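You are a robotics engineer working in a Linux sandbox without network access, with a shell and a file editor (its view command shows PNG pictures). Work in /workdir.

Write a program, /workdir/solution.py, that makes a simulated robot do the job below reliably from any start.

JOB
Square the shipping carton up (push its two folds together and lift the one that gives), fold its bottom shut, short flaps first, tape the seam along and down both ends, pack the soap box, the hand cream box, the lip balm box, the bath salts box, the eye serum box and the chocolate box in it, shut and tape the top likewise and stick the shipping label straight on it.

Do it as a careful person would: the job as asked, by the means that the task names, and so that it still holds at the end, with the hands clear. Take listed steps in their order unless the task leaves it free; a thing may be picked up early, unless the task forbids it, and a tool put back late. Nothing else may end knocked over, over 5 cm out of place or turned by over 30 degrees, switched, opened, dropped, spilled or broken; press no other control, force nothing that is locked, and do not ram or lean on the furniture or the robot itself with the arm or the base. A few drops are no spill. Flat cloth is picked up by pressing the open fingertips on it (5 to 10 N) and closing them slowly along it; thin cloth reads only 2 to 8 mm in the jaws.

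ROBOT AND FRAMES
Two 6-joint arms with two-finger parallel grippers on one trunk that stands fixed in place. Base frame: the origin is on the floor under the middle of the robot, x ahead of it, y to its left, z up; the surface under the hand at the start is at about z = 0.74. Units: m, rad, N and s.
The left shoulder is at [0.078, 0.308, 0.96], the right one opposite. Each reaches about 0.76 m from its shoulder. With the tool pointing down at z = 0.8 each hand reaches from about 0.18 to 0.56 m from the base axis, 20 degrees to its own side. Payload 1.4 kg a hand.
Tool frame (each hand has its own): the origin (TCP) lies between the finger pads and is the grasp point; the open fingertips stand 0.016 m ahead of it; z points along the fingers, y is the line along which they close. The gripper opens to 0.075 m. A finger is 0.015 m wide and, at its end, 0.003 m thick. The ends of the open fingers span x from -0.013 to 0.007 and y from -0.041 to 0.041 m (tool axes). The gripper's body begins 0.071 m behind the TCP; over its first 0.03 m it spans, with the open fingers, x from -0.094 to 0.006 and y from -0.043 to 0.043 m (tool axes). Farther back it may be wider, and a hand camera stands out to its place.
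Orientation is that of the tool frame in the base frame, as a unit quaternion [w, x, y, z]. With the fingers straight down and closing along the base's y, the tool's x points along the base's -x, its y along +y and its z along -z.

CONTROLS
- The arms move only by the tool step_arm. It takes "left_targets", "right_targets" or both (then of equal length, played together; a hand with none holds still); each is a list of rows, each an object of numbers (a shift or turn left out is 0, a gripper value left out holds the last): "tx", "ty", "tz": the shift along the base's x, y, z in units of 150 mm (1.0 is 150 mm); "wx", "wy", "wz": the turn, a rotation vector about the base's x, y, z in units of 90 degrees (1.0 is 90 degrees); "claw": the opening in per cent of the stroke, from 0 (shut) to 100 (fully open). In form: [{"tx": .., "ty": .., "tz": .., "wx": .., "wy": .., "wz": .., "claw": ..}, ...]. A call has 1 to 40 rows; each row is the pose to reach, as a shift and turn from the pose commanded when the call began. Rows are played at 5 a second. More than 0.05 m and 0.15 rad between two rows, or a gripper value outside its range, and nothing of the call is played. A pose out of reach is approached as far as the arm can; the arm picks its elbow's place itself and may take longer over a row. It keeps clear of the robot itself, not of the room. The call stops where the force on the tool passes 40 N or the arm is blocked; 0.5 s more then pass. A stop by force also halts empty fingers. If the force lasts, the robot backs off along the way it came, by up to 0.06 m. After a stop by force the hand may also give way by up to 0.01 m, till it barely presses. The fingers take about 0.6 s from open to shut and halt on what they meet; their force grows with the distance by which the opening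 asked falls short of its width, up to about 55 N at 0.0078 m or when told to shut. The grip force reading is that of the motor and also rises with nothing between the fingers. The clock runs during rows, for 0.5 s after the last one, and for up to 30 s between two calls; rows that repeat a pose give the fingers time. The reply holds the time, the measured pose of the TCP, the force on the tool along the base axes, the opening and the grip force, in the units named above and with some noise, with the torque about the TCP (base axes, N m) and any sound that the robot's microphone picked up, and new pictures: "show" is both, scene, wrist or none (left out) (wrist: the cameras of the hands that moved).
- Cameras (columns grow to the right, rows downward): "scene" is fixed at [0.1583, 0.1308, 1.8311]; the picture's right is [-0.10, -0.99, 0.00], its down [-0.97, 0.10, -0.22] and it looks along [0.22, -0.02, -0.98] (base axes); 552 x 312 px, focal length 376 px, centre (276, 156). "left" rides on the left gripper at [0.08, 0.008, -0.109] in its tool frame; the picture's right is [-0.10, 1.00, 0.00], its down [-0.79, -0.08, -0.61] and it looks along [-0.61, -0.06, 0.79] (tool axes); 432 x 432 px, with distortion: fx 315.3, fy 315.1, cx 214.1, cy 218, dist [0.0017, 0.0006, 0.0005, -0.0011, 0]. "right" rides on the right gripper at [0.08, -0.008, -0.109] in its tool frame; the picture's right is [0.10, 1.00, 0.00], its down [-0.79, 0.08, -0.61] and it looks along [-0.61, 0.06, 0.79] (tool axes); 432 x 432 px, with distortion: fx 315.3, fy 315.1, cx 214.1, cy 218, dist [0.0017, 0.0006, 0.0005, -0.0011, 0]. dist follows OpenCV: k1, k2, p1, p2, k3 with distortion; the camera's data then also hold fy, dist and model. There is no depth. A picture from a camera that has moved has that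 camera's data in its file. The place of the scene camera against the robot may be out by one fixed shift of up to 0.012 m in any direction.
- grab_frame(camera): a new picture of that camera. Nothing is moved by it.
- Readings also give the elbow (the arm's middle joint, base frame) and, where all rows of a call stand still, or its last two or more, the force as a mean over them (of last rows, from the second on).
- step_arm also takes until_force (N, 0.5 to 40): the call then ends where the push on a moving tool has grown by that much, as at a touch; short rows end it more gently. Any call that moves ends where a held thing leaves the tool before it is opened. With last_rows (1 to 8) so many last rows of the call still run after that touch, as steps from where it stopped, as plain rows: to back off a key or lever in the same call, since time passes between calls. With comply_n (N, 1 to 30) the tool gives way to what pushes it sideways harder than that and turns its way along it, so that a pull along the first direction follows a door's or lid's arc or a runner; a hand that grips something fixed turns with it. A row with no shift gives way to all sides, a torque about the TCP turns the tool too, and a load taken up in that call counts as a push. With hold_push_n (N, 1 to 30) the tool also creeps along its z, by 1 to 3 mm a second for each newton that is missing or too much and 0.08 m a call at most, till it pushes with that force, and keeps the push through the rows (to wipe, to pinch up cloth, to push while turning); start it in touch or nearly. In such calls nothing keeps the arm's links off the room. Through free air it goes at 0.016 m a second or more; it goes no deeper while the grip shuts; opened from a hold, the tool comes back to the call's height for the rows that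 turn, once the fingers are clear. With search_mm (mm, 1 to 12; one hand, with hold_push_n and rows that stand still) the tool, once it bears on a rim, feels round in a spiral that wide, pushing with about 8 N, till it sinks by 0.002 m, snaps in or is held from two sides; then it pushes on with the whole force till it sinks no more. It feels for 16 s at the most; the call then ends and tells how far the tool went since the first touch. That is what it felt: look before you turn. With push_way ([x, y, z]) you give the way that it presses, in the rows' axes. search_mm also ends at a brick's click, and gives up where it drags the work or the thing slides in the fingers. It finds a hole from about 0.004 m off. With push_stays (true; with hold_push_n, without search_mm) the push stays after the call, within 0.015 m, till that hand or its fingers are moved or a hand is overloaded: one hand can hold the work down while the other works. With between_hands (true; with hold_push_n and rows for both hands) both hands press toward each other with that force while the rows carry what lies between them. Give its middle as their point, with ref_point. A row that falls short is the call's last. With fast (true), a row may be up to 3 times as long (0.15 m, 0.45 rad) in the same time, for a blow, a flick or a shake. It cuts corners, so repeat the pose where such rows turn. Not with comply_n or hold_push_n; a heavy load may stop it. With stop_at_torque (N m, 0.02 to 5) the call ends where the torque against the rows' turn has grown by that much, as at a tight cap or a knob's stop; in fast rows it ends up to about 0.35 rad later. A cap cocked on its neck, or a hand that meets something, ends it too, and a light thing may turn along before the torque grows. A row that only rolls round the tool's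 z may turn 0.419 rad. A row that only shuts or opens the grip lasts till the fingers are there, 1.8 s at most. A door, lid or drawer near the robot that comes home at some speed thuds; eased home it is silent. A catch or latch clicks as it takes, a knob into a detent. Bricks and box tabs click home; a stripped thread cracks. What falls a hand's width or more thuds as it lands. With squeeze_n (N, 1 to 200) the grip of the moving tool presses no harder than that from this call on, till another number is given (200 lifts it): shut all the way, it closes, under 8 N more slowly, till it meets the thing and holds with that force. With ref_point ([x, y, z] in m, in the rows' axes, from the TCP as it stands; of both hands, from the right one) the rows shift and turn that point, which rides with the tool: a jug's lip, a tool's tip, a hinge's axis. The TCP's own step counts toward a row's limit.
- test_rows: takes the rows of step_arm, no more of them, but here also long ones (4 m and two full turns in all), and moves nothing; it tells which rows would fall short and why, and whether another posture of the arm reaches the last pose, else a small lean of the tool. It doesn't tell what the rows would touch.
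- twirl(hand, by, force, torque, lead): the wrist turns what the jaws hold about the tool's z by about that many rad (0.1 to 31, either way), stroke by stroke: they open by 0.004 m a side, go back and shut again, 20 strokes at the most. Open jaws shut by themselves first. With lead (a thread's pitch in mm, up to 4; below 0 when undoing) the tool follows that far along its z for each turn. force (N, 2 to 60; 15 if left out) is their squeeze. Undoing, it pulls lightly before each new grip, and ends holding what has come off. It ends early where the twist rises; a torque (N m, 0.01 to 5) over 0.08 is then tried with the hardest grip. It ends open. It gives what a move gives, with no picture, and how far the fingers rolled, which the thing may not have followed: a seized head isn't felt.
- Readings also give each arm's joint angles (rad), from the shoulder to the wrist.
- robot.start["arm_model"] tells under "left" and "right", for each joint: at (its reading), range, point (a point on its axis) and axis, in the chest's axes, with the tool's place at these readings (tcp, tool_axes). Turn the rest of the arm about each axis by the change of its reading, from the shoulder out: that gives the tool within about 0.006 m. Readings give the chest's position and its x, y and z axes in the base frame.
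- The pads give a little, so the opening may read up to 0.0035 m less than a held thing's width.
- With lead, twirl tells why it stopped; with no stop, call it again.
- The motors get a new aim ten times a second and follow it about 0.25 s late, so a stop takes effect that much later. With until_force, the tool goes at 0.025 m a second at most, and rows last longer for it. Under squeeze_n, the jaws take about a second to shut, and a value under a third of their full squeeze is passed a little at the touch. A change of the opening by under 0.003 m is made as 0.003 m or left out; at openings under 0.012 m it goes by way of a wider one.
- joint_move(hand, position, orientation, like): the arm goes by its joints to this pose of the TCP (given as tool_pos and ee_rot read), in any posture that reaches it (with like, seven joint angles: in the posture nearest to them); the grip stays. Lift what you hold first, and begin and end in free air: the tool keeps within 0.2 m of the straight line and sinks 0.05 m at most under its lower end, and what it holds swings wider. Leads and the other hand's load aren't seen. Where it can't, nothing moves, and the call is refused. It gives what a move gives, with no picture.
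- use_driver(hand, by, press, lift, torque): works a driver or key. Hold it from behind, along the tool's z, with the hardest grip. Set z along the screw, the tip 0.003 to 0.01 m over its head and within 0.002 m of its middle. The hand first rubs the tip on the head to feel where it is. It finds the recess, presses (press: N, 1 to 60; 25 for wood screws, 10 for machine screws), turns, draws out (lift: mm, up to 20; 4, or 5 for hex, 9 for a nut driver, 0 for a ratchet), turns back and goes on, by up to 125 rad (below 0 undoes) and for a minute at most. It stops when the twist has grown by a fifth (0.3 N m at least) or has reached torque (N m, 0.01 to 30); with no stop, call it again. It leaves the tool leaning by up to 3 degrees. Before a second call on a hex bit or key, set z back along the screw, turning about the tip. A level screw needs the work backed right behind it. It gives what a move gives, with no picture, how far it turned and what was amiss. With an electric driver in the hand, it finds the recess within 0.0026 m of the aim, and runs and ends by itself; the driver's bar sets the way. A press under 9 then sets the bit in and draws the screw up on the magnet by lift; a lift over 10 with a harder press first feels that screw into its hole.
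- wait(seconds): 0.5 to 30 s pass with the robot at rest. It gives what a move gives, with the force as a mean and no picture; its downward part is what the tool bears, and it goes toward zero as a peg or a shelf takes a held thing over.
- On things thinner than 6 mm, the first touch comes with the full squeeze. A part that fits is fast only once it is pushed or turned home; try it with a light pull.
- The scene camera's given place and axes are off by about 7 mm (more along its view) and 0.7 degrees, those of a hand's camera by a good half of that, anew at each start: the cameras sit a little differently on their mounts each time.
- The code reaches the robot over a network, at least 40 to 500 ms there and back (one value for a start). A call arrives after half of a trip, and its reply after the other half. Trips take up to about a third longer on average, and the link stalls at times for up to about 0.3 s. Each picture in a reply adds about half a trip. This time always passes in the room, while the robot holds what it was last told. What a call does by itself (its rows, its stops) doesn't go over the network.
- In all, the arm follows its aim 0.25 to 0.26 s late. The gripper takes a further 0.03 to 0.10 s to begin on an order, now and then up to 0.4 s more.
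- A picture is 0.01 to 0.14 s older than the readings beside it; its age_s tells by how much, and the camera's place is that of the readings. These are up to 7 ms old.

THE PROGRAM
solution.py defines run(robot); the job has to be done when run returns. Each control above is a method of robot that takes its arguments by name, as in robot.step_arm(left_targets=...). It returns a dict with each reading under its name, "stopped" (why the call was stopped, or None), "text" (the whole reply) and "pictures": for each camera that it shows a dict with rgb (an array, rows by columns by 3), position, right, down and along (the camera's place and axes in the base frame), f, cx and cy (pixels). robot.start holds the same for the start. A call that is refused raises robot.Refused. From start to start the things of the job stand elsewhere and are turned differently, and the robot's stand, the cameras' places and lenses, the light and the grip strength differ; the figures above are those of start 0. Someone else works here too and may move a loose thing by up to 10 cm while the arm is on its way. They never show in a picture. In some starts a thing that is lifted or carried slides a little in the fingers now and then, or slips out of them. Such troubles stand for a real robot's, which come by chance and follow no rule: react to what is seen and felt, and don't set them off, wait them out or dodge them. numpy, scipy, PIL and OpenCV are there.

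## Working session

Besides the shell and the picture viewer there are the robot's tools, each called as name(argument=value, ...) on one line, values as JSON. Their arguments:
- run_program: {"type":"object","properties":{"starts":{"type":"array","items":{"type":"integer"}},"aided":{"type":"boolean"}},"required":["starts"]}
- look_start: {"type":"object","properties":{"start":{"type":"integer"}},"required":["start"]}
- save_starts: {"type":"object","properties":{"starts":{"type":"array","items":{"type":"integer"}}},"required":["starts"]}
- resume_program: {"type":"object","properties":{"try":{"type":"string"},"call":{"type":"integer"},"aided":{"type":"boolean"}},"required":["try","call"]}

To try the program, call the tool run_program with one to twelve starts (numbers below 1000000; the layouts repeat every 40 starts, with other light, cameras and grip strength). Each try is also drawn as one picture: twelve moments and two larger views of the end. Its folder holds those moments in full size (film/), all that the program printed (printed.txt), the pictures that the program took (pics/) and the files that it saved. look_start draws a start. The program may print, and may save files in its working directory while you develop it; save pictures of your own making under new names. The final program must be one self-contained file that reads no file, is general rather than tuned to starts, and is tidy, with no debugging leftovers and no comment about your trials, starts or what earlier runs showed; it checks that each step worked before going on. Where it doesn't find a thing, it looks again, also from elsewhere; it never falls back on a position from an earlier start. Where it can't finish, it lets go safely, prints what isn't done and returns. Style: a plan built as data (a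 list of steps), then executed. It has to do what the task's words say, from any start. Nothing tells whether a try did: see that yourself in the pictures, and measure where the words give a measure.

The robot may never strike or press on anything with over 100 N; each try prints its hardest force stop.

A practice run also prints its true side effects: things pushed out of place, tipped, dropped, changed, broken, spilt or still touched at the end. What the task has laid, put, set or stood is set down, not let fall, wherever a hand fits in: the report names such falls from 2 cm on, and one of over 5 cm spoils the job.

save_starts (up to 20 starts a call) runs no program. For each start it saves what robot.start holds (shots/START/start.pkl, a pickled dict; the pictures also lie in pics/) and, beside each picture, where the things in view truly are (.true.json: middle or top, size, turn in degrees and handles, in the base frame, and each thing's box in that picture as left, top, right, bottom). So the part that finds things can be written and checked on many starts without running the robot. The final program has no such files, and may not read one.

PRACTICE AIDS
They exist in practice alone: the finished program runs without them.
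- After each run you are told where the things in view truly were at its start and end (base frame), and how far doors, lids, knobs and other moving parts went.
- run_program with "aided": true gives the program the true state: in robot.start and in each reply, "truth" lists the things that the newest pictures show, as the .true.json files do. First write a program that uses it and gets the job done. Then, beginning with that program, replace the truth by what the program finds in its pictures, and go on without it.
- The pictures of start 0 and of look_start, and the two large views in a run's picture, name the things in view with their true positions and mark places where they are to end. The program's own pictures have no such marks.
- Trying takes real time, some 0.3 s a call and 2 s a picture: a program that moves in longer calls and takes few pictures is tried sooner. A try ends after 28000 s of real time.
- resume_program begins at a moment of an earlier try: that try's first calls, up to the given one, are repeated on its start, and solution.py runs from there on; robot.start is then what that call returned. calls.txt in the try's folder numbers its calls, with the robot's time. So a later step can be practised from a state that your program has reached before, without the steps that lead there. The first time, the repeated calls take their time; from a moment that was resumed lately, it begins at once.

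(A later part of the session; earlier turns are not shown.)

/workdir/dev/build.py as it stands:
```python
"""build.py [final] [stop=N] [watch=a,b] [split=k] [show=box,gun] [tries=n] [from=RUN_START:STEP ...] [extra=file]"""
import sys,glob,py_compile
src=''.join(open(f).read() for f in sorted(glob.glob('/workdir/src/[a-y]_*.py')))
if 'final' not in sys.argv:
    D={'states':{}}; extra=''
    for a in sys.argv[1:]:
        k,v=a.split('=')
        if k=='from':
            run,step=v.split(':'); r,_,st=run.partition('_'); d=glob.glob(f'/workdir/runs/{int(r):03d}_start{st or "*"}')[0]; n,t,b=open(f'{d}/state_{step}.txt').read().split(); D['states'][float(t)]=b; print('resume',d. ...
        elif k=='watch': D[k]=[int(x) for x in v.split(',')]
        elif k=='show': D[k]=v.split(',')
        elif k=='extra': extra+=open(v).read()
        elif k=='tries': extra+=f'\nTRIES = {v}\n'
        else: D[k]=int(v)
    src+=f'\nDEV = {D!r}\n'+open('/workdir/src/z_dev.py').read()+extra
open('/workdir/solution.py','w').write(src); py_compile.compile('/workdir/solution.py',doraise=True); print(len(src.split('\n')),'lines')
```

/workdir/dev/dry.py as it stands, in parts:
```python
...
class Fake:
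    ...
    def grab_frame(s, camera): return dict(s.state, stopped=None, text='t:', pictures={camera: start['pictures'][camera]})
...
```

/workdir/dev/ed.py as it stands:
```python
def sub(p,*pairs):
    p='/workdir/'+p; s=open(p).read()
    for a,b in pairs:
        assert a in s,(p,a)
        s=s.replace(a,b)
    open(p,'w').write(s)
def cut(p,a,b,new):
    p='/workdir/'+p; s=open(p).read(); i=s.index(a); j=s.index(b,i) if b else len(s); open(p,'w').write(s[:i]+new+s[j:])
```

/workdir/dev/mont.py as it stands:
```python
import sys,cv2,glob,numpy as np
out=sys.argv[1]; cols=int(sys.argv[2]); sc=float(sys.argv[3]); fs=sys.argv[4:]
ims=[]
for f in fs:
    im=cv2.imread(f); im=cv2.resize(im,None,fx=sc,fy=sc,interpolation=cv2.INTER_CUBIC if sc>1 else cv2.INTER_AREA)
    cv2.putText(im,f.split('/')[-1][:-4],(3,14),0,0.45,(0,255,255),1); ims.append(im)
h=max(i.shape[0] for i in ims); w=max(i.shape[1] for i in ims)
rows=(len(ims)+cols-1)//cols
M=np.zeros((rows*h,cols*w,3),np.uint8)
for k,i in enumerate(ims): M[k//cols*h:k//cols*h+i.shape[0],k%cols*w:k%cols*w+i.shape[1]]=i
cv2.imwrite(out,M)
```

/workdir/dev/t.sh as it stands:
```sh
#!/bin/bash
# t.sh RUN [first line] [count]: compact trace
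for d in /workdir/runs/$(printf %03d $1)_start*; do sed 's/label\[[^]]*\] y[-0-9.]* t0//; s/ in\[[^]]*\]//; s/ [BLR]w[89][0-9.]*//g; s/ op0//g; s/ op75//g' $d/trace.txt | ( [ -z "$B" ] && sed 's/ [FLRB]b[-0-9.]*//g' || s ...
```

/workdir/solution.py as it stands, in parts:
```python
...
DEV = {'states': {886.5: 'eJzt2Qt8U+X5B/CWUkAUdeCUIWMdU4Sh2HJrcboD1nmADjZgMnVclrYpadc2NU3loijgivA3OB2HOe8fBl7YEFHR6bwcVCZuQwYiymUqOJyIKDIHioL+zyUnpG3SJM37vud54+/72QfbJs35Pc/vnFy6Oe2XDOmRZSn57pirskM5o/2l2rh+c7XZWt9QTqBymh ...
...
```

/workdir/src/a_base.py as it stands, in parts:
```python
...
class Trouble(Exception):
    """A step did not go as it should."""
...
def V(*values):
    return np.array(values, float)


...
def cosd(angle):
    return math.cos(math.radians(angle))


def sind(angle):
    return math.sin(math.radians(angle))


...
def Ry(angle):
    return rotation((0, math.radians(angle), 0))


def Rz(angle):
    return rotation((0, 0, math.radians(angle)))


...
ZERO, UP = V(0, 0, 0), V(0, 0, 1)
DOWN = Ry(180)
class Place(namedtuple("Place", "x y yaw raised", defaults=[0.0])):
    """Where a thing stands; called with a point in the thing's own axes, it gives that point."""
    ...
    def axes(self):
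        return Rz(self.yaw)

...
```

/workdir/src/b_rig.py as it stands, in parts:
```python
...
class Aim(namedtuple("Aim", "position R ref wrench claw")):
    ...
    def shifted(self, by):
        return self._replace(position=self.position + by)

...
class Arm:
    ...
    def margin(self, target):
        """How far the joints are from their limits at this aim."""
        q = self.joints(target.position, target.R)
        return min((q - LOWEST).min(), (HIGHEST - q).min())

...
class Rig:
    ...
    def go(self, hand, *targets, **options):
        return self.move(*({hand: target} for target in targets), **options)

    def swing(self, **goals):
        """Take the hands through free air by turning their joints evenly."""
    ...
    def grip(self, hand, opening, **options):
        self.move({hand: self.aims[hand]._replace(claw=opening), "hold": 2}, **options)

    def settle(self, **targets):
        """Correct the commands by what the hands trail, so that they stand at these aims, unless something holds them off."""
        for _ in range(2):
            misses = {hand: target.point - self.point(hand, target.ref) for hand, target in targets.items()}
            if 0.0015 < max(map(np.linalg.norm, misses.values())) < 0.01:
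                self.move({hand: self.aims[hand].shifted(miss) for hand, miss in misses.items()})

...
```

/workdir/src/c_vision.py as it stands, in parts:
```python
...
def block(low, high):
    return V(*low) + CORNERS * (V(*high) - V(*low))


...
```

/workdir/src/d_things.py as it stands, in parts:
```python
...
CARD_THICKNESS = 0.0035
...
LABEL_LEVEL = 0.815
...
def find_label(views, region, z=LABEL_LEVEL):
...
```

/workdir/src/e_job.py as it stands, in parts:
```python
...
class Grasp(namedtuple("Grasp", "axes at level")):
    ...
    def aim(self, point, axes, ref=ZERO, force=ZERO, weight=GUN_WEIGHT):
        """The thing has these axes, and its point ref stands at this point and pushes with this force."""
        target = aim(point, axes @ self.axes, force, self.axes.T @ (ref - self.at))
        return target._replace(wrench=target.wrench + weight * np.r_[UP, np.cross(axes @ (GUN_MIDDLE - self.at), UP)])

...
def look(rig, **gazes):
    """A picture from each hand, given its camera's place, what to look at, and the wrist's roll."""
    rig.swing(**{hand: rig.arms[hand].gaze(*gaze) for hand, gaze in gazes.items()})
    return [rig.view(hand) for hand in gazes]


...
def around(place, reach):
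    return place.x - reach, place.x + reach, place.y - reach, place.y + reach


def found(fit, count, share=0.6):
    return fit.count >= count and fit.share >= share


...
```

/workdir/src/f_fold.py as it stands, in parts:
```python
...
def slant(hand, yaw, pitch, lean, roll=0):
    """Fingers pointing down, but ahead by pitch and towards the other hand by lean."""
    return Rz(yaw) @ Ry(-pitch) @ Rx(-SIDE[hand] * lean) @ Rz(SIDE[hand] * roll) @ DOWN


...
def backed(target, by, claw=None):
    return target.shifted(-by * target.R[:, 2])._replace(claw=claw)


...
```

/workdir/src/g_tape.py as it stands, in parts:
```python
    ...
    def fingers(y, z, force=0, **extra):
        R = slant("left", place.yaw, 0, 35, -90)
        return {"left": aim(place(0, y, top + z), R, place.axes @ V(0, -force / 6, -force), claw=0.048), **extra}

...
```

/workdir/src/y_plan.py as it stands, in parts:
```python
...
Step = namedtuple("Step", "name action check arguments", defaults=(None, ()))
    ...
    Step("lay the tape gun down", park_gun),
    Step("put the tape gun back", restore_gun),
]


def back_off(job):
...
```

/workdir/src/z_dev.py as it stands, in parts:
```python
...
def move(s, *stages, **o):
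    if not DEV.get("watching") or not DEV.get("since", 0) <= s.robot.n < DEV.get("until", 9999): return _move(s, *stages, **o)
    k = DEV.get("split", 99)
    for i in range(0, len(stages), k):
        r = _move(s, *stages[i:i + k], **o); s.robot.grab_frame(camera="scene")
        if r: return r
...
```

View /tmp/m.png

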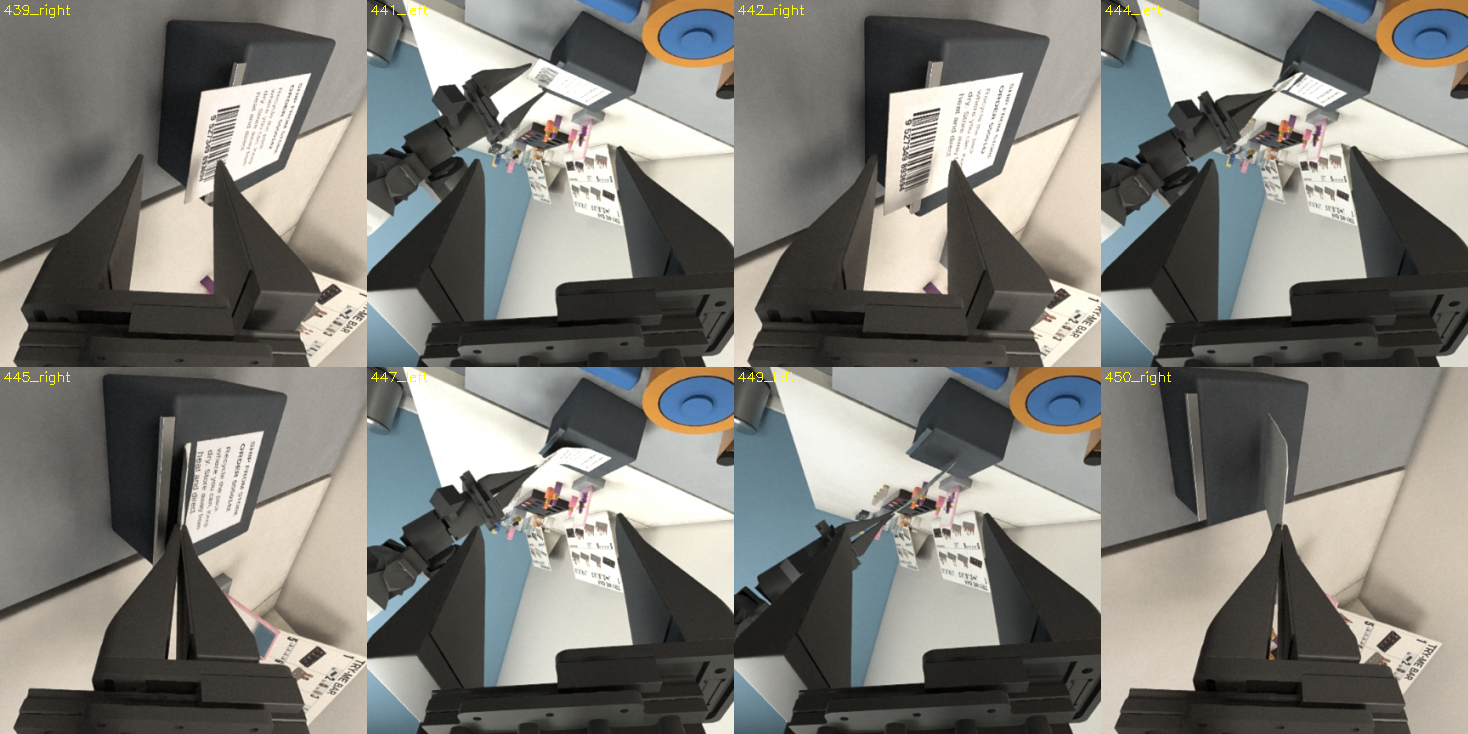

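```bash
cd /workdir
cat src/c_vision.py; cat src/i_pack.py
```

```text
# ---------------------------------------------------------------- seeing

Colour = namedtuple("Colour", "hue width weakest strongest")
Fit = namedtuple("Fit", "x share count")
CORNERS = np.array([(i, j, k) for i in (0, 1) for j in (0, 1) for k in (0, 1)], float)


def block(low, high):
    return V(*low) + CORNERS * (V(*high) - V(*low))


class View:
    """A hand camera's picture, with hue and saturation taken against the grey of hand and table."""

    def __init__(self, picture, arm, q, claimed):
        self.arm, self.q = arm, q
        p, R = claimed
        axes = Rotation.from_matrix(np.array([picture[k] for k in ("right", "down", "along")]).T).as_matrix()
        self.mount = R.T @ (V(*picture["position"]) - p), R.T @ axes
        self.focal, self.centre = V(picture["f"], picture.get("fy", picture["f"])), V(picture["cx"], picture["cy"])
        logs = np.log(cv2.GaussianBlur(picture["rgb"].astype(np.float32), (0, 0), 0.7) + 6)
        self.light = np.exp(logs.mean(-1)) - 6
        chroma = logs[..., ::2] - logs[..., 1:2]
        grey = np.median(chroma[-32:].reshape(-1, 2), 0) + V(-0.015, 0.015)
        plain = (np.linalg.norm(chroma - grey, axis=-1) < 0.08) & (self.light > 100)
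        if plain.sum() > 3000:
            grey = np.median(chroma[plain], 0)
        chroma -= grey
        self.saturation = np.linalg.norm(chroma, axis=-1)
        self.hue = np.degrees(np.arctan2(chroma[..., 1], chroma[..., 0]))

    def camera(self, error=None):
        error = self.arm.error if error is None else error
        p, R = self.arm.pose(self.q, error)
        return p + R @ (self.mount[0] + error[12:15]), R @ rotation(error[15:18]) @ self.mount[1]

    def project(self, points, camera=None):
        position, axes = camera or self.camera()
        local = (points - position) @ axes
        return local[..., :2] / np.maximum(local[..., 2:], 0.02) * self.focal + self.centre

    def on_level(self, pixel, z):
        """Where the ray through this pixel meets that height."""
        position, axes = self.camera()
        ray = axes @ np.r_[(pixel - self.centre) / self.focal, 1]
        return position + ray * (z - position[2]) / min(ray[2], -0.05)

    def masked(self, image):
        """The image with NaN where the open fingers hide the view."""
        image = image.astype(np.float32)
        if self.arm.shade is not None:
            image[self.arm.shade] = np.nan
        return image

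    def showing(self, colour):
        """For each pixel, from 0 to 1, whether it has this colour."""
        off = np.abs(wrap(self.hue - colour.hue))
        return self.masked(ramp(off, 1.3 * colour.width, 0.7 * colour.width)
                           * ramp(self.saturation, 0.5 * colour.weakest, 1.5 * colour.weakest)
                           * ramp(self.saturation, 1.1 * colour.strongest, 0.9 * colour.strongest))

    def showing_pale(self, colour):
        """The same, with the patches next to it that are so bright that their colour is washed out."""
        image = self.showing(colour)
        around = cv2.medianBlur(np.uint8(np.clip(self.light, 0, 255)), 121)
        near = cv2.dilate(cv2.erode(np.uint8(image > 0.5), np.ones((3, 3))), np.ones((35, 35)))
        return np.maximum(image, np.float32(near * ramp(self.light - around, 10, 30) * ramp(self.light, 205, 225)))

    def sample(self, image, points):
        """The image's values where these points show; NaN where they are not in view."""
        pixels = self.project(np.reshape(points, (-1, 1, 3))).astype(np.float32)
        return cv2.remap(image, pixels, None, cv2.INTER_LINEAR, borderValue=np.nan)[:, 0]


def raster(solids, shape, scale=1.0):
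    """The silhouette of projected convex solids."""
    mask = np.zeros(shape, np.uint8)
    for corners in np.round(((np.clip(solids, -4000, 4000) + 0.5) * scale - 0.5) * 16).astype(np.int32):
        cv2.fillConvexPoly(mask, cv2.convexHull(corners), 1, shift=4)
    return mask


def between(solids, samples):
    k, i, j = samples[:, :3].astype(int).T
    return mix(solids[k, i], solids[k, j], samples[:, 3:4])


def outline(solids, shape, gap):
    """Samples along a silhouette; each is a solid, two of its corners, a share, and the outward normal."""
    samples = [np.zeros((0, 6))]
    for k, corners in enumerate(solids):
        hull = cv2.convexHull(corners.astype(np.float32), returnPoints=False)[:, 0]
        for i, j in zip(hull, np.roll(hull, -1)):
            way = corners[j] - corners[i]
            count = int(np.linalg.norm(way) / gap)
            if 0 < count < 500:
                normal = unit(V(way[1], -way[0]))
                normal *= np.sign(normal @ (corners[i] - corners.mean(0)) + 1e-9)
                samples.append(np.c_[np.tile([k, i, j], (count, 1)), (np.arange(count) + 0.5) / count,
                                     np.tile(normal, (count, 1))])
    samples = np.vstack(samples)
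    pixels = between(solids, samples)
    samples = samples[((pixels > 4) & (pixels < V(*shape[::-1]) - 5)).all(1)]
    outside = np.round(between(solids, samples) + 1.6 * samples[:, 4:]).astype(int)
    return samples[raster(solids, shape)[outside[:, 1], outside[:, 0]] == 0]


def edges(image, pixels, normals, reach):
    """Along each normal: how far off the best step out of the colour is, whether there is one, and whether in view."""
    if not len(pixels):
        return np.zeros(0), np.zeros(0, bool), np.zeros(0, bool)
    width, size = 3, 2 * reach + 1
    ways = np.arange(-reach - width, reach + width + 1)
    places = (pixels[:, None] + ways[None, :, None] * normals[:, None]).astype(np.float32)
    values = cv2.remap(image, places, None, cv2.INTER_LINEAR, borderValue=np.nan)
    steps = sum(values[:, width - k:width - k + size] - values[:, width + k:width + k + size]
                for k in range(1, width + 1)) / width
    in_view, steps, rows = ~np.isnan(steps[:, reach]), np.nan_to_num(steps), np.arange(len(pixels))
    best = (steps * (1 - 0.3 * np.abs(np.arange(size) - reach) / reach)).argmax(1)
    around = np.clip(best[:, None] + np.arange(-2, 3), 0, size - 1)
    weights = np.maximum(steps[rows[:, None], around] - 0.5 * steps[rows, best][:, None], 0) + 1e-9
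    return (around * weights).sum(1) / weights.sum(1) - reach, steps[rows, best] > 0.45, in_view


def fit_outline(x, mean, spread, scene, images, reaches, gap=7, more=lambda x: np.zeros(0)):
    """Fit x so that the solids scene(x), projected into each image, have that image's outline.

    mean and spread are the prior; more(x) gives further misses, in pixels.
    """
    x, share, count = V(*x), 0.0, 0
    for reach in reaches:
        found, in_view = [], 0
        for solids, image in zip(scene(x), images):
            samples = outline(solids, image.shape, gap)
            pixels, normals = between(solids, samples), samples[:, 4:]
            offsets, good, seen = edges(image, pixels, normals, reach)
            found.append((samples[good], ((pixels * normals).sum(1) + offsets)[good]))
            in_view += seen.sum()

        def misses(at):
            return np.concatenate([(between(solids, samples) * samples[:, 4:]).sum(1) - goal
                                   for solids, (samples, goal) in zip(scene(at), found)] + [more(at)])

        miss, scale, change = misses(x), max(1.0, reach / 4), np.zeros(len(x))
        J = np.stack([(misses(x + 1e-3 * way) - miss) * 1e3 for way in np.diag(spread)], 1)
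        for _ in range(6):
            weights = 0.25 / (scale + (miss + J @ change) ** 2 / scale) ** 2
            weights[len(miss) - len(more(x)):] = 0.5
            change = -np.linalg.solve(J.T @ (weights[:, None] * J) + np.eye(len(x)),
                                      J.T @ (weights * miss) + (x - mean) / spread)
        x = x + change * spread
        count = int((np.abs(miss + J @ change) < 2.5).sum())
        share = count / max(in_view, 1)
    return Fit(x, share, count)


def fit_area(seeds, steps, scene, images):
    """The x, near the best of the seeds, whose silhouette covers most of the colour and least else."""
    gains = [cv2.resize(np.nan_to_num(2 * image - 1), None, fx=0.25, fy=0.25, interpolation=cv2.INTER_AREA)
             for image in images]

    def score(x):
        return sum((gain * raster(solids, gain.shape, 0.25)).sum() for solids, gain in zip(scene(x), gains))

    x = max((V(*seed) for seed in seeds), key=score)
    ways = [way for way in np.vstack([np.diag(steps), -np.diag(steps)]) if way.any()]
    best = score(x)
    for scale in (1, 0.5, 0.25, 0.125):
        for _ in range(12):
            before = best
            for way in ways:
                trial = score(x + scale * way)
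                if trial > best:
                    x, best = x + scale * way, trial
            if best == before:
                break
    return x


def blobs(views, images, z, region, least=60):
    """Middles, at this height, of the biggest patches of a colour within (x0, x1, y0, y1)."""
    found = []
    for view, image in zip(views, images):
        _, _, stats, middles = cv2.connectedComponentsWithStats((image > 0.5).astype(np.uint8))
        for area, middle in zip(stats[1:, cv2.CC_STAT_AREA], middles[1:]):
            if area > least:
                x, y, _ = view.on_level(middle, z)
                if region[0] < x < region[1] and region[2] < y < region[3]:
                    found.append((area, x, y))
    return [(x, y) for _, x, y in sorted(found, reverse=True)[:5]]


def locate(views, images, solids, seeds, steps, spread, mean=None, gap=5):
    """Fit the parameters of solids(x) to these images, coarsely from the seeds and then finely."""
    if not len(seeds):
        return Fit(None, 0.0, 0)
    cameras = [view.camera() for view in views]

    def scene(x):
        shape = solids(x)
        return [view.project(shape, camera) for view, camera in zip(views, cameras)]

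    x = fit_area(seeds, steps, scene, images)
    return fit_outline(x, x if mean is None else mean, V(*spread), scene, images, (12, 8, 5, 4), gap)


def fingertips(views):
    """What the open fingers hide in these views, and the pixels of their two tips."""
    brightest = np.max([view.light for view in views], 0)
    _, labels = cv2.connectedComponents((brightest < 0.62 * np.median(brightest[:150])).astype(np.uint8))
    shade = np.isin(labels, [labels[310, 70], labels[310, 370], labels[420, 216]]) & (labels > 0)
    p, R = views[0].arm.pose(views[0].q)
    tips = []
    for column, row in views[0].project(FINGERTIPS @ R.T + p).astype(int):
        rows, columns = np.nonzero(shade[row - 28:row + 28, column - 25:column + 25])
        if not len(rows) or rows.min() == 0:
            raise Trouble("the fingertips do not stand out in the pictures")
        tips.append((column - 25 + columns[rows < rows.min() + 3].mean(), row - 28 + rows.min()))
    return cv2.dilate(shade.astype(np.uint8), np.ones((9, 9))) > 0, np.array(tips)


def gap(points, solid):
    """How far the nearest of the points is from a solid, seen from above; below zero inside it."""
    hull = cv2.convexHull(np.float32(solid[:, :2] * 1000))
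    return -max(cv2.pointPolygonTest(hull, (1000 * float(p[0]), 1000 * float(p[1])), True) for p in points) / 1000


# ---------------------------------------------------------------- packing

# Where each box goes: how far across and along the carton, and how high above its floor.  The ends take one layer only,
# since the short flaps dip in there.  The hand is nearly as long as the carton, hence the grasp's tilt and offset.
Berth = namedtuple("Berth", "across along level tilt offset crosswise", defaults=[False])
BERTHS = {"soap box": Berth(0.032, 0.047, 0, 0, -0.014), "hand cream box": Berth(0.038, -0.051, 0, 8, 0.026),
          "lip balm box": Berth(0.043, -0.002, 0.03, 4, 0), "bath salts box": Berth(-0.033, -0.045, 0, 8, 0.02),
          "eye serum box": Berth(-0.042, 0.05, 0, 0, -0.016), "chocolate box": Berth(-0.019, 0, 0.032, 0, 0.02, True)}
FLOOR = 2 * CARD_THICKNESS
HAND_OUTLINE = np.array([(x, side * y, z) for x, y, z in ((-0.094, 0.05, -0.08), (-0.045, 0.055, -0.1), (0.006, 0.05, -0.1),
                                                          (0.06, 0.02, -0.12), (0.11, 0.02, -0.135)) for side in (1, -1)])
SPREAD_CARTON = block((-0.08, -0.178, 0), (0.08, 0.178, 0))


def box_grasp(tilt, offset):
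    return Grasp(Ry(-tilt) @ DOWN, V(-offset, 0, 0.025), TABLE)


def packing_grasp(box):
    return box_grasp(*BERTHS[box.name][3:5])


def reaches(job, target):
    return job.rig.arms["left"].margin(target) > 0.03 and np.allclose(clear_of_shelf(target).R, target.R)


def grasp_for(job, box, place):
    """The grasp for packing if the arm reaches the box so, else the most upright one that it can take."""
    grasps = [packing_grasp(box)] + [box_grasp(tilt, np.clip(tilt / 60, -0.3, 0.25) * box.length)
                                     for tilt in sorted(range(-39, 49, 3), key=abs)]
    return next((grasp for grasp in grasps if all(reaches(job, grasp.lying(place, up)) for up in (0, 0.02))), grasps[-1])


def hand_room(job, grasp, place):
    """How far the hand that takes a box at this place is from the carton with its flaps spread."""
    target, carton = grasp.lying(place), job.carton.place if job.hinge == HINGE_TOP_UP else job.spot._replace(yaw=10)
    return gap(HAND_OUTLINE @ target.R.T + target.position, carton.carry(SPREAD_CARTON))


def free_place(job, box, held):
    """Where the box can lie within easy reach: on the known part of the table, or else on a box that is packed later."""
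    rest = [other for other in BOXES if other != box and other.name in job.boxes]
    solids = [job.boxes[other.name].carry(box_solid(other)) for other in rest]
    solids += [] if job.carton else [job.flat.carry(block((-0.124, -FOLD - 0.04, 0), (0.124, FOLD + 0.04, 0.01)))]
    rim = np.array([(x * (box.length / 2 + 0.005), y * (box.width / 2 + 0.02), 0) for x in (-1, -0.5, 0, 0.5, 1) for y in (-1, 0, 1)])
    wanted, (x0, x1, y1) = packing_grasp(box), job.bench

    def merit(place):
        if not reaches(job, held.lying(place)):
            return -9
        rooms = [hand_room(job, grasp, place) - 0.01 for grasp in (held, wanted)]
        rooms += [gap(place.carry(rim), solid) for solid in solids if not place.raised or solid[:, 2].max() > place.raised + 0.011]
        return (min(*rooms, 5 * min(rooms), 0.015) + 0.015 * reaches(job, wanted.lying(place, 0.04)) - 0.012 * bool(place.raised)
                - 0.02 * place.distance(Place(0.4, 0.38, 0)) - 0.00005 * abs(place.yaw))

    grid = itertools.product(np.arange(x0, x1, 0.015), np.arange(y1, 0.26, -0.015), (-20, 0, 20))
    tops = [job.boxes[other.name]._replace(raised=other.height) for other in rest
            if BOXES.index(other) > BOXES.index(box) and not job.boxes[other.name].raised]
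    return max([Place(*place) for place in grid] + tops, key=merit)


def look_at_box(job, box):
    """Find the box anew, and end with the open fingers over it."""
    rig = job.rig
    for _ in range(4):
        old = job.boxes[box.name]
        rig.swing(left=backed(grasp_for(job, box, old).lying(old, 0.03), 0.12, STROKE))
        fit, raised = find_box([rig.view("left")], box, around(old, 0.06), old.raised), old.raised
        for middle in (old(z=TABLE), V(0.35, 0.4, TABLE), V(0.55, 0.35, TABLE), V(0.42, 0.2, TABLE)):
            if not found(fit, 40, 0.7):
                fit, raised = find_box(look(rig, left=(middle + V(-0.14, 0.03, 0.38), middle)), box, BOX_REGION), 0
        if not found(fit, 40, 0.7):
            break
        job.boxes[box.name] = new = Place(*fit.x[:2], wrap(fit.x[2], 180), raised)
        if new.distance(old) < 0.01 and abs(new.yaw - old.yaw) < 10:
            return new
    raise Trouble(f"the {box.name} is not to be seen")


def holds_box(rig, box):
    return abs(rig.opening("left") + 0.0015 - box.width) < 0.005


def pick_box(job, box):
    rig, place = job.rig, look_at_box(job, box)
    grasp = grasp_for(job, box, place)
    target, opening = grasp.lying(place), box.width + 0.02
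    rig.move({"left": backed(target, 0.04, opening), "step": 0.02}, {"left": target}, step=0.008)
    rig.settle(left=target)
    rig.grip("left", 0, squeeze_n=25)
    if not holds_box(rig, box):
        rig.grip("left", opening)
        raise Trouble(f"the {box.name} is not between the fingers")
    rig.go("left", grasp.lying(place, 0.03))
    return grasp


def set_down(job, box, target, gape):
    rig, above = job.rig, target.shifted(0.012 * UP)
    if not holds_box(rig, box):
        raise Trouble(f"the {box.name} slipped out")
    rig.go("left", above)
    rig.settle(left=above)
    rig.go("left", rig.aims["left"].shifted(-0.016 * UP), step=0.005)
    rig.grip("left", box.width + gape, squeeze_n=200)


def put_aside(job, box, grasp):
    """Lay the box that is held at a free place."""
    place = free_place(job, box, grasp)
    height = 0.05 + max(other.raised for other in (place, *job.boxes.values()))
    job.rig.go("left", *(grasp.lying(at._replace(raised=height)) for at in (job.boxes[box.name], place)), step=0.025)
    set_down(job, box, grasp.lying(place), 0.016)
    job.boxes[box.name] = place
    job.rig.go("left", backed(grasp.lying(place), 0.06), step=0.02)


def crowding(job):
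    """The boxes that could not be picked up once the carton stands at its spot."""
    return [box for box in BOXES if hand_room(job, grasp_for(job, box, job.boxes[box.name]), job.boxes[box.name]) < 0.004]


def clear_spot(job):
    for box in crowding(job):
        put_aside(job, box, pick_box(job, box))


def berth_of(job, box):
    berth, carton = BERTHS[box.name], job.carton.place
    return Place(*carton(berth.across, berth.along)[:2], carton.yaw - 90 * (not berth.crosswise), FLOOR + berth.level)


def pack(job, box):
    """Take the box as its berth needs, by way of a free place if it lies out of reach for that, and set it in."""
    rig, berth = job.rig, BERTHS[box.name]
    grasp = pick_box(job, box)
    if not np.allclose(grasp.axes, packing_grasp(box).axes):
        put_aside(job, box, grasp)
        grasp = pick_box(job, box)
    rig.go("left", grasp.lying(job.boxes[box.name]._replace(raised=0.165)), step=0.025)
    watch_carton(job)
    carton, place = job.carton.place, berth_of(job, box)
    side, shaft = (0, berth.across) if berth.crosswise else (np.sign(berth.across), 0)

    def over(along, up, across=shaft):
        return grasp.lying(Place(*carton(across, along)[:2], place.yaw, up))

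    def leaning(up):
        """The fingers slant towards the wall, since they are thick at the root; the box lands on its inner edge."""
        edge = V(0, -side * box.width / 2, 0)
        return grasp.aim(place(*edge) + (TABLE + up) * UP, place.axes @ Rx(13 * side), edge, weight=0)

    rig.go("left", grasp.lying(Place(*carton(0, 0.2)[:2], mix(place.yaw, 0, 0.3), 0.17)), over(0.2 * berth.along, 0.16), step=0.025)
    rig.go("left", over(0.2 * berth.along, place.raised + 0.095), leaning(0.045), step=0.015)
    set_down(job, box, leaning(0), 0.007)
    del job.boxes[box.name]
    rig.move({"left": backed(leaning(0), 0.04)}, {"left": over(0.2 * berth.along, place.raised + 0.095), "step": 0.02},
             {"left": over(0.2 * berth.along, 0.17), "step": 0.025},
             {"left": over(0.6 * berth.along + 0.02, 0.19, -shaft)._replace(claw=STROKE), "step": 0.025})


def is_packed(job, box):
    place = berth_of(job, box)
    fit = find_box([job.rig.view("left")], box, around(place, 0.05), place.raised)
    return found(fit, 30, 0.5) and place.distance(Place(*fit.x)) < 0.015
```

```bash
cd /workdir; cat > src/j_label.py <<'E'


# ---------------------------------------------------------------- the label

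LABEL_HALF, LABEL_HELD = 0.057, 0.012
WRIST_EDGE = block((-0.094, -0.045, -0.071), (0.006, 0.045, -0.11))


def label_pinch(place, tilt, x, z, claw=None):
    """The right fingers point along the label, down by tilt, and close across its thickness."""
    return aim(place(x, 0, z), place.axes @ Ry(tilt - 90) @ Rz(-90) @ DOWN, claw=claw)


def look_at_label(job):
    views, old = [], job.label
    for back, aside, height in ((0.14, 0.03, 0.27), (0.2, -0.05, 0.33), (0.16, 0.1, 0.4)):
        target = old(z=LABEL_LEVEL)
        views += look(job.rig, right=(target + V(-back, aside, height), target))
        fit = find_label(views, around(old, 0.2))
        if found(fit, 60):
            job.label = Place(*fit.x)
            return
    raise Trouble("the label is not to be seen")


def take_label(job):
    """Pinch the end that stands out from the feeder, as flat as the arm and its shelf allow, and peel the label off."""
    look_at_label(job)
    rig, place = job.rig, job.label

    def at(tilt, x, up, claw=None):
        return label_pinch(place, tilt, x - LABEL_HALF, LABEL_LEVEL + up, claw)

    def fits(target):
        corners = WRIST_EDGE @ target.R.T + target.position
        return rig.arms["right"].margin(target) > 0.03 and not ((corners[:, 0] < 0.185) & (corners[:, 2] < 0.893)).any()

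    tilt = next((tilt for tilt in range(44, 72, 3) if fits(at(tilt, 0.005, 0))), 72)
    rig.swing(right=backed(at(tilt, 0, 0.002), 0.07, 0.04))
    rig.go("right", at(tilt, 0, 0.002))
    rig.settle(right=at(tilt, 0, 0.002))
    rig.move({"right": at(tilt, 0.017, 0.002)}, {"right": at(tilt, 0.018, 0.008, 0.02), "hold": 2},
             {"right": at(tilt, 0.019, 0.012, 0), "hold": 4}, step=0.005)
    rig.go("right", at(tilt, 0.023, 0.04), at(tilt, 0.03, 0.15))


def stick_label(job):
    """Set the label's free end on the carton, lay the rest down, and let go while the left fingers hold it."""
    rig, top = job.rig, job.hinge + CARD_THICKNESS
    place, free = job.carton.place._replace(yaw=job.carton.place.yaw + 90), 2 * LABEL_HALF - LABEL_HELD

    def held(slope, up=0, claw=None):
        return label_pinch(place, 35, LABEL_HALF - free * cosd(slope), top + free * sind(slope) + up, claw)

    def fingers(x, z, force=0, **extra):
        R = slant("left", job.carton.place.yaw, 0, 35, -90)
        return {"left": aim(place(x, 0, top + z), R, -force * UP, claw=0.044), **extra}

    rig.swing(right=held(47, 0.03))
    rig.settle(right=held(47, 0.03))
    DEV["peek"](job)
    rig.go("right", held(47), held(35), held(22), held(12), held(6), step=0.006)
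    DEV["peek"](job)
    rig.swing(**fingers(0.06, 0.07))
    rig.move(fingers(0.03, 0.02), fingers(0.03, 0.002, step=0.006), fingers(0.03, 0.002, 8, hold=2))
    rig.grip("right", 0.014)
    rig.robot.grab_frame(camera="right")
    rig.go("right", held(6).shifted(0.02 * -place.axes[:, 0]), step=0.005)
    rig.robot.grab_frame(camera="right")
    rig.go("right", held(6).shifted(0.12 * -place.axes[:, 0] + 0.08 * UP), step=0.02)
    rig.robot.grab_frame(camera="right")
    rig.move(fingers(-0.05, 0.002, 6), fingers(0.05, 0.002, 6), fingers(0.05, 0.002), fingers(0.07, 0.07, step=0.025))
    DEV["peek"](job)
E
python3 - <<'E'
exec(open('dev/ed.py').read())
sub('src/y_plan.py',('''    Step("put the tape gun back", restore_gun),
''','''    Step("put the tape gun back", restore_gun),
    Step("take the label", take_label),
    Step("stick the label on", stick_label),
'''))
E
cat > /tmp/x.py <<'E'
DEV["show"] = ["shipping label"]
def _p(job):
    t = job.carton.place(z=0.86); look(job.rig, left=(t + V(-0.06, 0.2, 0.2), t, -50))
DEV["peek"] = _p
E
python3 dev/build.py from=88:33 shift=-2 tries=1 extra=/tmp/x.py
```

```text
resume 088_start13 call 369
1827 lines
```

resume_program(try="088_start13", call=369, aided=true)

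```text
start 13: the program ran to its end; ended at 931 s after 25 calls; force stops 0; side effects: none; picture: runs/091_start13/film.png
truly, at the start (base frame, m): shipping carton middle [0.485, 0.11, 0.742], turned -90.0 degrees; soap box middle [0.39, 0.31, 0.754], turned -86.0 degrees; shipping carton inside top [0.443, 0.11, 0.818], turned -90.0 degrees; hand cream box middle [0.39, 0.405, 0.755], turned -95.0 degrees; lip balm box middle [0.512, 0.31, 0.752], turned -93.0 degrees; bath salts box middle [0.512, 0.405, 0.756], turned -84.0 degrees; eye serum box middle [0.634, 0.31, 0.756], turned -88.0 degrees; chocolate box middle [0.634, 0.405, 0.751], turned -94.0 degrees; shipping label middle [0.47, -0.41, 0.815], turned -90.0 degrees; shipping carton back bottom flap middle [0.399, -0.04, 0.751], turned to 0.0 degrees (shut 90.0, open 0.0); shipping carton front bottom flap middle [0.399, 0.11, 0.742], turned to 0.0 degrees (shut 90.0, open 0.0); shipping carton left bottom flap middle [0.403, 0.145, 0.748], turned to 0.0 degrees (shut 90.0, open 0.0); shipping carton back wall middle [0.485, -0.04, 0.751], turned to 178.0 degrees (shut 90.0, open 0.0); shipping carton left wall middle [0.485, 0.145, 0.748], turned to 2.0 degrees (shut 90.0, open 0.0); shipping carton back top flap middle [0.571, -0.04, 0.751], turned to 0.0 degrees (shut 90.0, open 0.0); shipping carton front top flap middle [0.571, 0.11, 0.742], turned to 0.0 degrees (shut 90.0, open 0.0)
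truly, at the end (base frame, m): shipping carton middle [0.499, 0.068, 0.79], turned -82.0 degrees; shipping label middle [0.424, 0.054, 0.84], turned 9.0 degrees; shipping carton right top flap middle [0.434, -0.016, 0.834], turned to 90.0 degrees (shut 90.0, open 0.0); shipping carton right wall middle [0.44, -0.054, 0.79], turned to 90.0 degrees (shut 90.0, open 0.0); shipping carton back top flap middle [0.385, 0.051, 0.838], turned to 90.1 degrees (shut 90.0, open 0.0); shipping carton front top flap middle [0.462, 0.062, 0.838], turned to 90.3 degrees (shut 90.0, open 0.0); shipping carton back wall middle [0.347, 0.045, 0.79], turned to 90.0 degrees (shut 90.0, open 0.0); blue tape gun middle [0.504, -0.253, 0.769], turned 5.0 degrees; label feeder middle [0.496, -0.41, 0.777], turned -90.0 degrees; carton leaflet middle [0.834, 0.035, 0.873], turned -90.0 degrees
truly, parts that move: shipping carton back bottom flap turns from 90 (shut) to 0 (open) degrees: 0 at the start, 0 to 0 on the way, 0 at the end; shipping carton front bottom flap turns from 90 (shut) to 0 (open) degrees: 0 at the start, 0 to 0 on the way, 0 at the end; shipping carton left bottom flap turns from 90 (shut) to 0 (open) degrees: 0 at the start, 0 to 0 on the way, 0 at the end; shipping carton back wall turns from 90 (shut) to 0 (open) degrees: 178 at the start, 90 to 178 on the way, 90 at the end; shipping carton left wall turns from 90 (shut) to 0 (open) degrees: 2 at the start, 2 to 90 on the way, 90 at the end; shipping carton back top flap turns from 90 (shut) to 0 (open) degrees: 0 at the start, 0 to 90.1 on the way, 90.1 at the end; shipping carton front top flap turns from 90 (shut) to 0 (open) degrees: 0 at the start, 0 to 90.3 on the way, 90.3 at the end; shipping carton right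 wall turns from 90 (shut) to 0 (open) degrees: 90 at the start, 90 to 90 on the way, 90 at the end
ok 394 931
```

```bash
cd /workdir; dev/t.sh 91 | cut -c1-250 | sed 's/[BFLR]t[0-9.]* *//g'; python3 dev/mont.py /tmp/m.png 3 1 $(ls runs/091_start13/pics/*t.png | tail -6)
```

```text
==== 31 take the label
[370] t=888 | r [ 0.424 -0.387  0.988] e[-0  2 -1] r0 F[-2  2 -2] 
[371] right t=888  
[372] t=892 | r [ 0.364 -0.411  0.865] e[ 1 -0 -0] r0 F[-0  0  2] op40 
[373] t=894 | r [ 0.413 -0.41   0.817] e[-0  1  0] r0 F[-3  1  1] op40 
[374] t=897 | r [ 0.438 -0.413  0.836] e[ 6 -2  9] r2 F[1 0 1] 
[375] t=900 | r [ 0.443 -0.411  0.96 ] e[-1  0 -5] r0 F[-1  1 -2] 
==== 32 stick the label on
[376] t=905 | r [0.427 0.054 0.946] e[ 2 -0  0] r1 F[-2 -1  0] 
[377] t=906 | r [0.425 0.056 0.946] e[ 1  2 -0] r0 F[-2 -1 -0] 
[378] t=907 | r [0.426 0.054 0.945] e[ 1  2 -1] r0 F[ 1 -0  0] 
[379] t=909 | l [0.387 0.148 1.001] e[-3  0  2] r0 F[-0 -0 -0] 
[380] left t=909 C[0.5, 0.081, 0.79] y-81 t90 label[0.421, 0.086, 0.91] y10.0 t48 
[381] t=914 | r [0.431 0.024 0.856] e[-0  1  4] r0 F[-3 -1  1] 
[382] t=915 | l [0.387 0.149 1.001] e[-2  1  2] r1 F[-1  0 -1] 
[383] left t=915 C[0.5, 0.081, 0.79] y-81 t90 label[0.424, 0.069, 0.851] y10.0 t1 
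[384] t=916 | l [0.414 0.124 0.917] e[ 0 -1  6] r0 F[-3 -0 -1] op44 
[385] t=920 | l [0.417 0.099 0.841] e[-2  3 -2] r1 F[-1  0  9] op44 
[386] t=921 | r [0.431 0.024 0.856] e[-1  2  4] r0 F[-1  0 -0] op14 
[387] right t=921 C[0.5, 0.08, 0.79] y-81 t90  
[388] t=922 | r [0.435 0.004 0.852] e[1 1 0] r0 F[-3 -0  0] op14 
[389] right t=922 C[0.5, 0.08, 0.79] y-81 t90  
[390] t=924 | r [ 0.451 -0.094  0.931] e[-1  2 -1] r0 F[-1  1 -0] op14 
[391] right t=924 C[0.5, 0.08, 0.79] y-81 t90  
[392] t=929 | l [0.409 0.131 0.907] e[-2 -4 -4] r1 F[-2 -1 -1] op44 
[393] t=931 | l [0.391 0.147 0.995] e[ 1 -1 -4] r0 F[-1 -0 -3] 
[394] left t=931 C[0.499, 0.068, 0.79] y-82 t90  
PRINT ok 394 931
```

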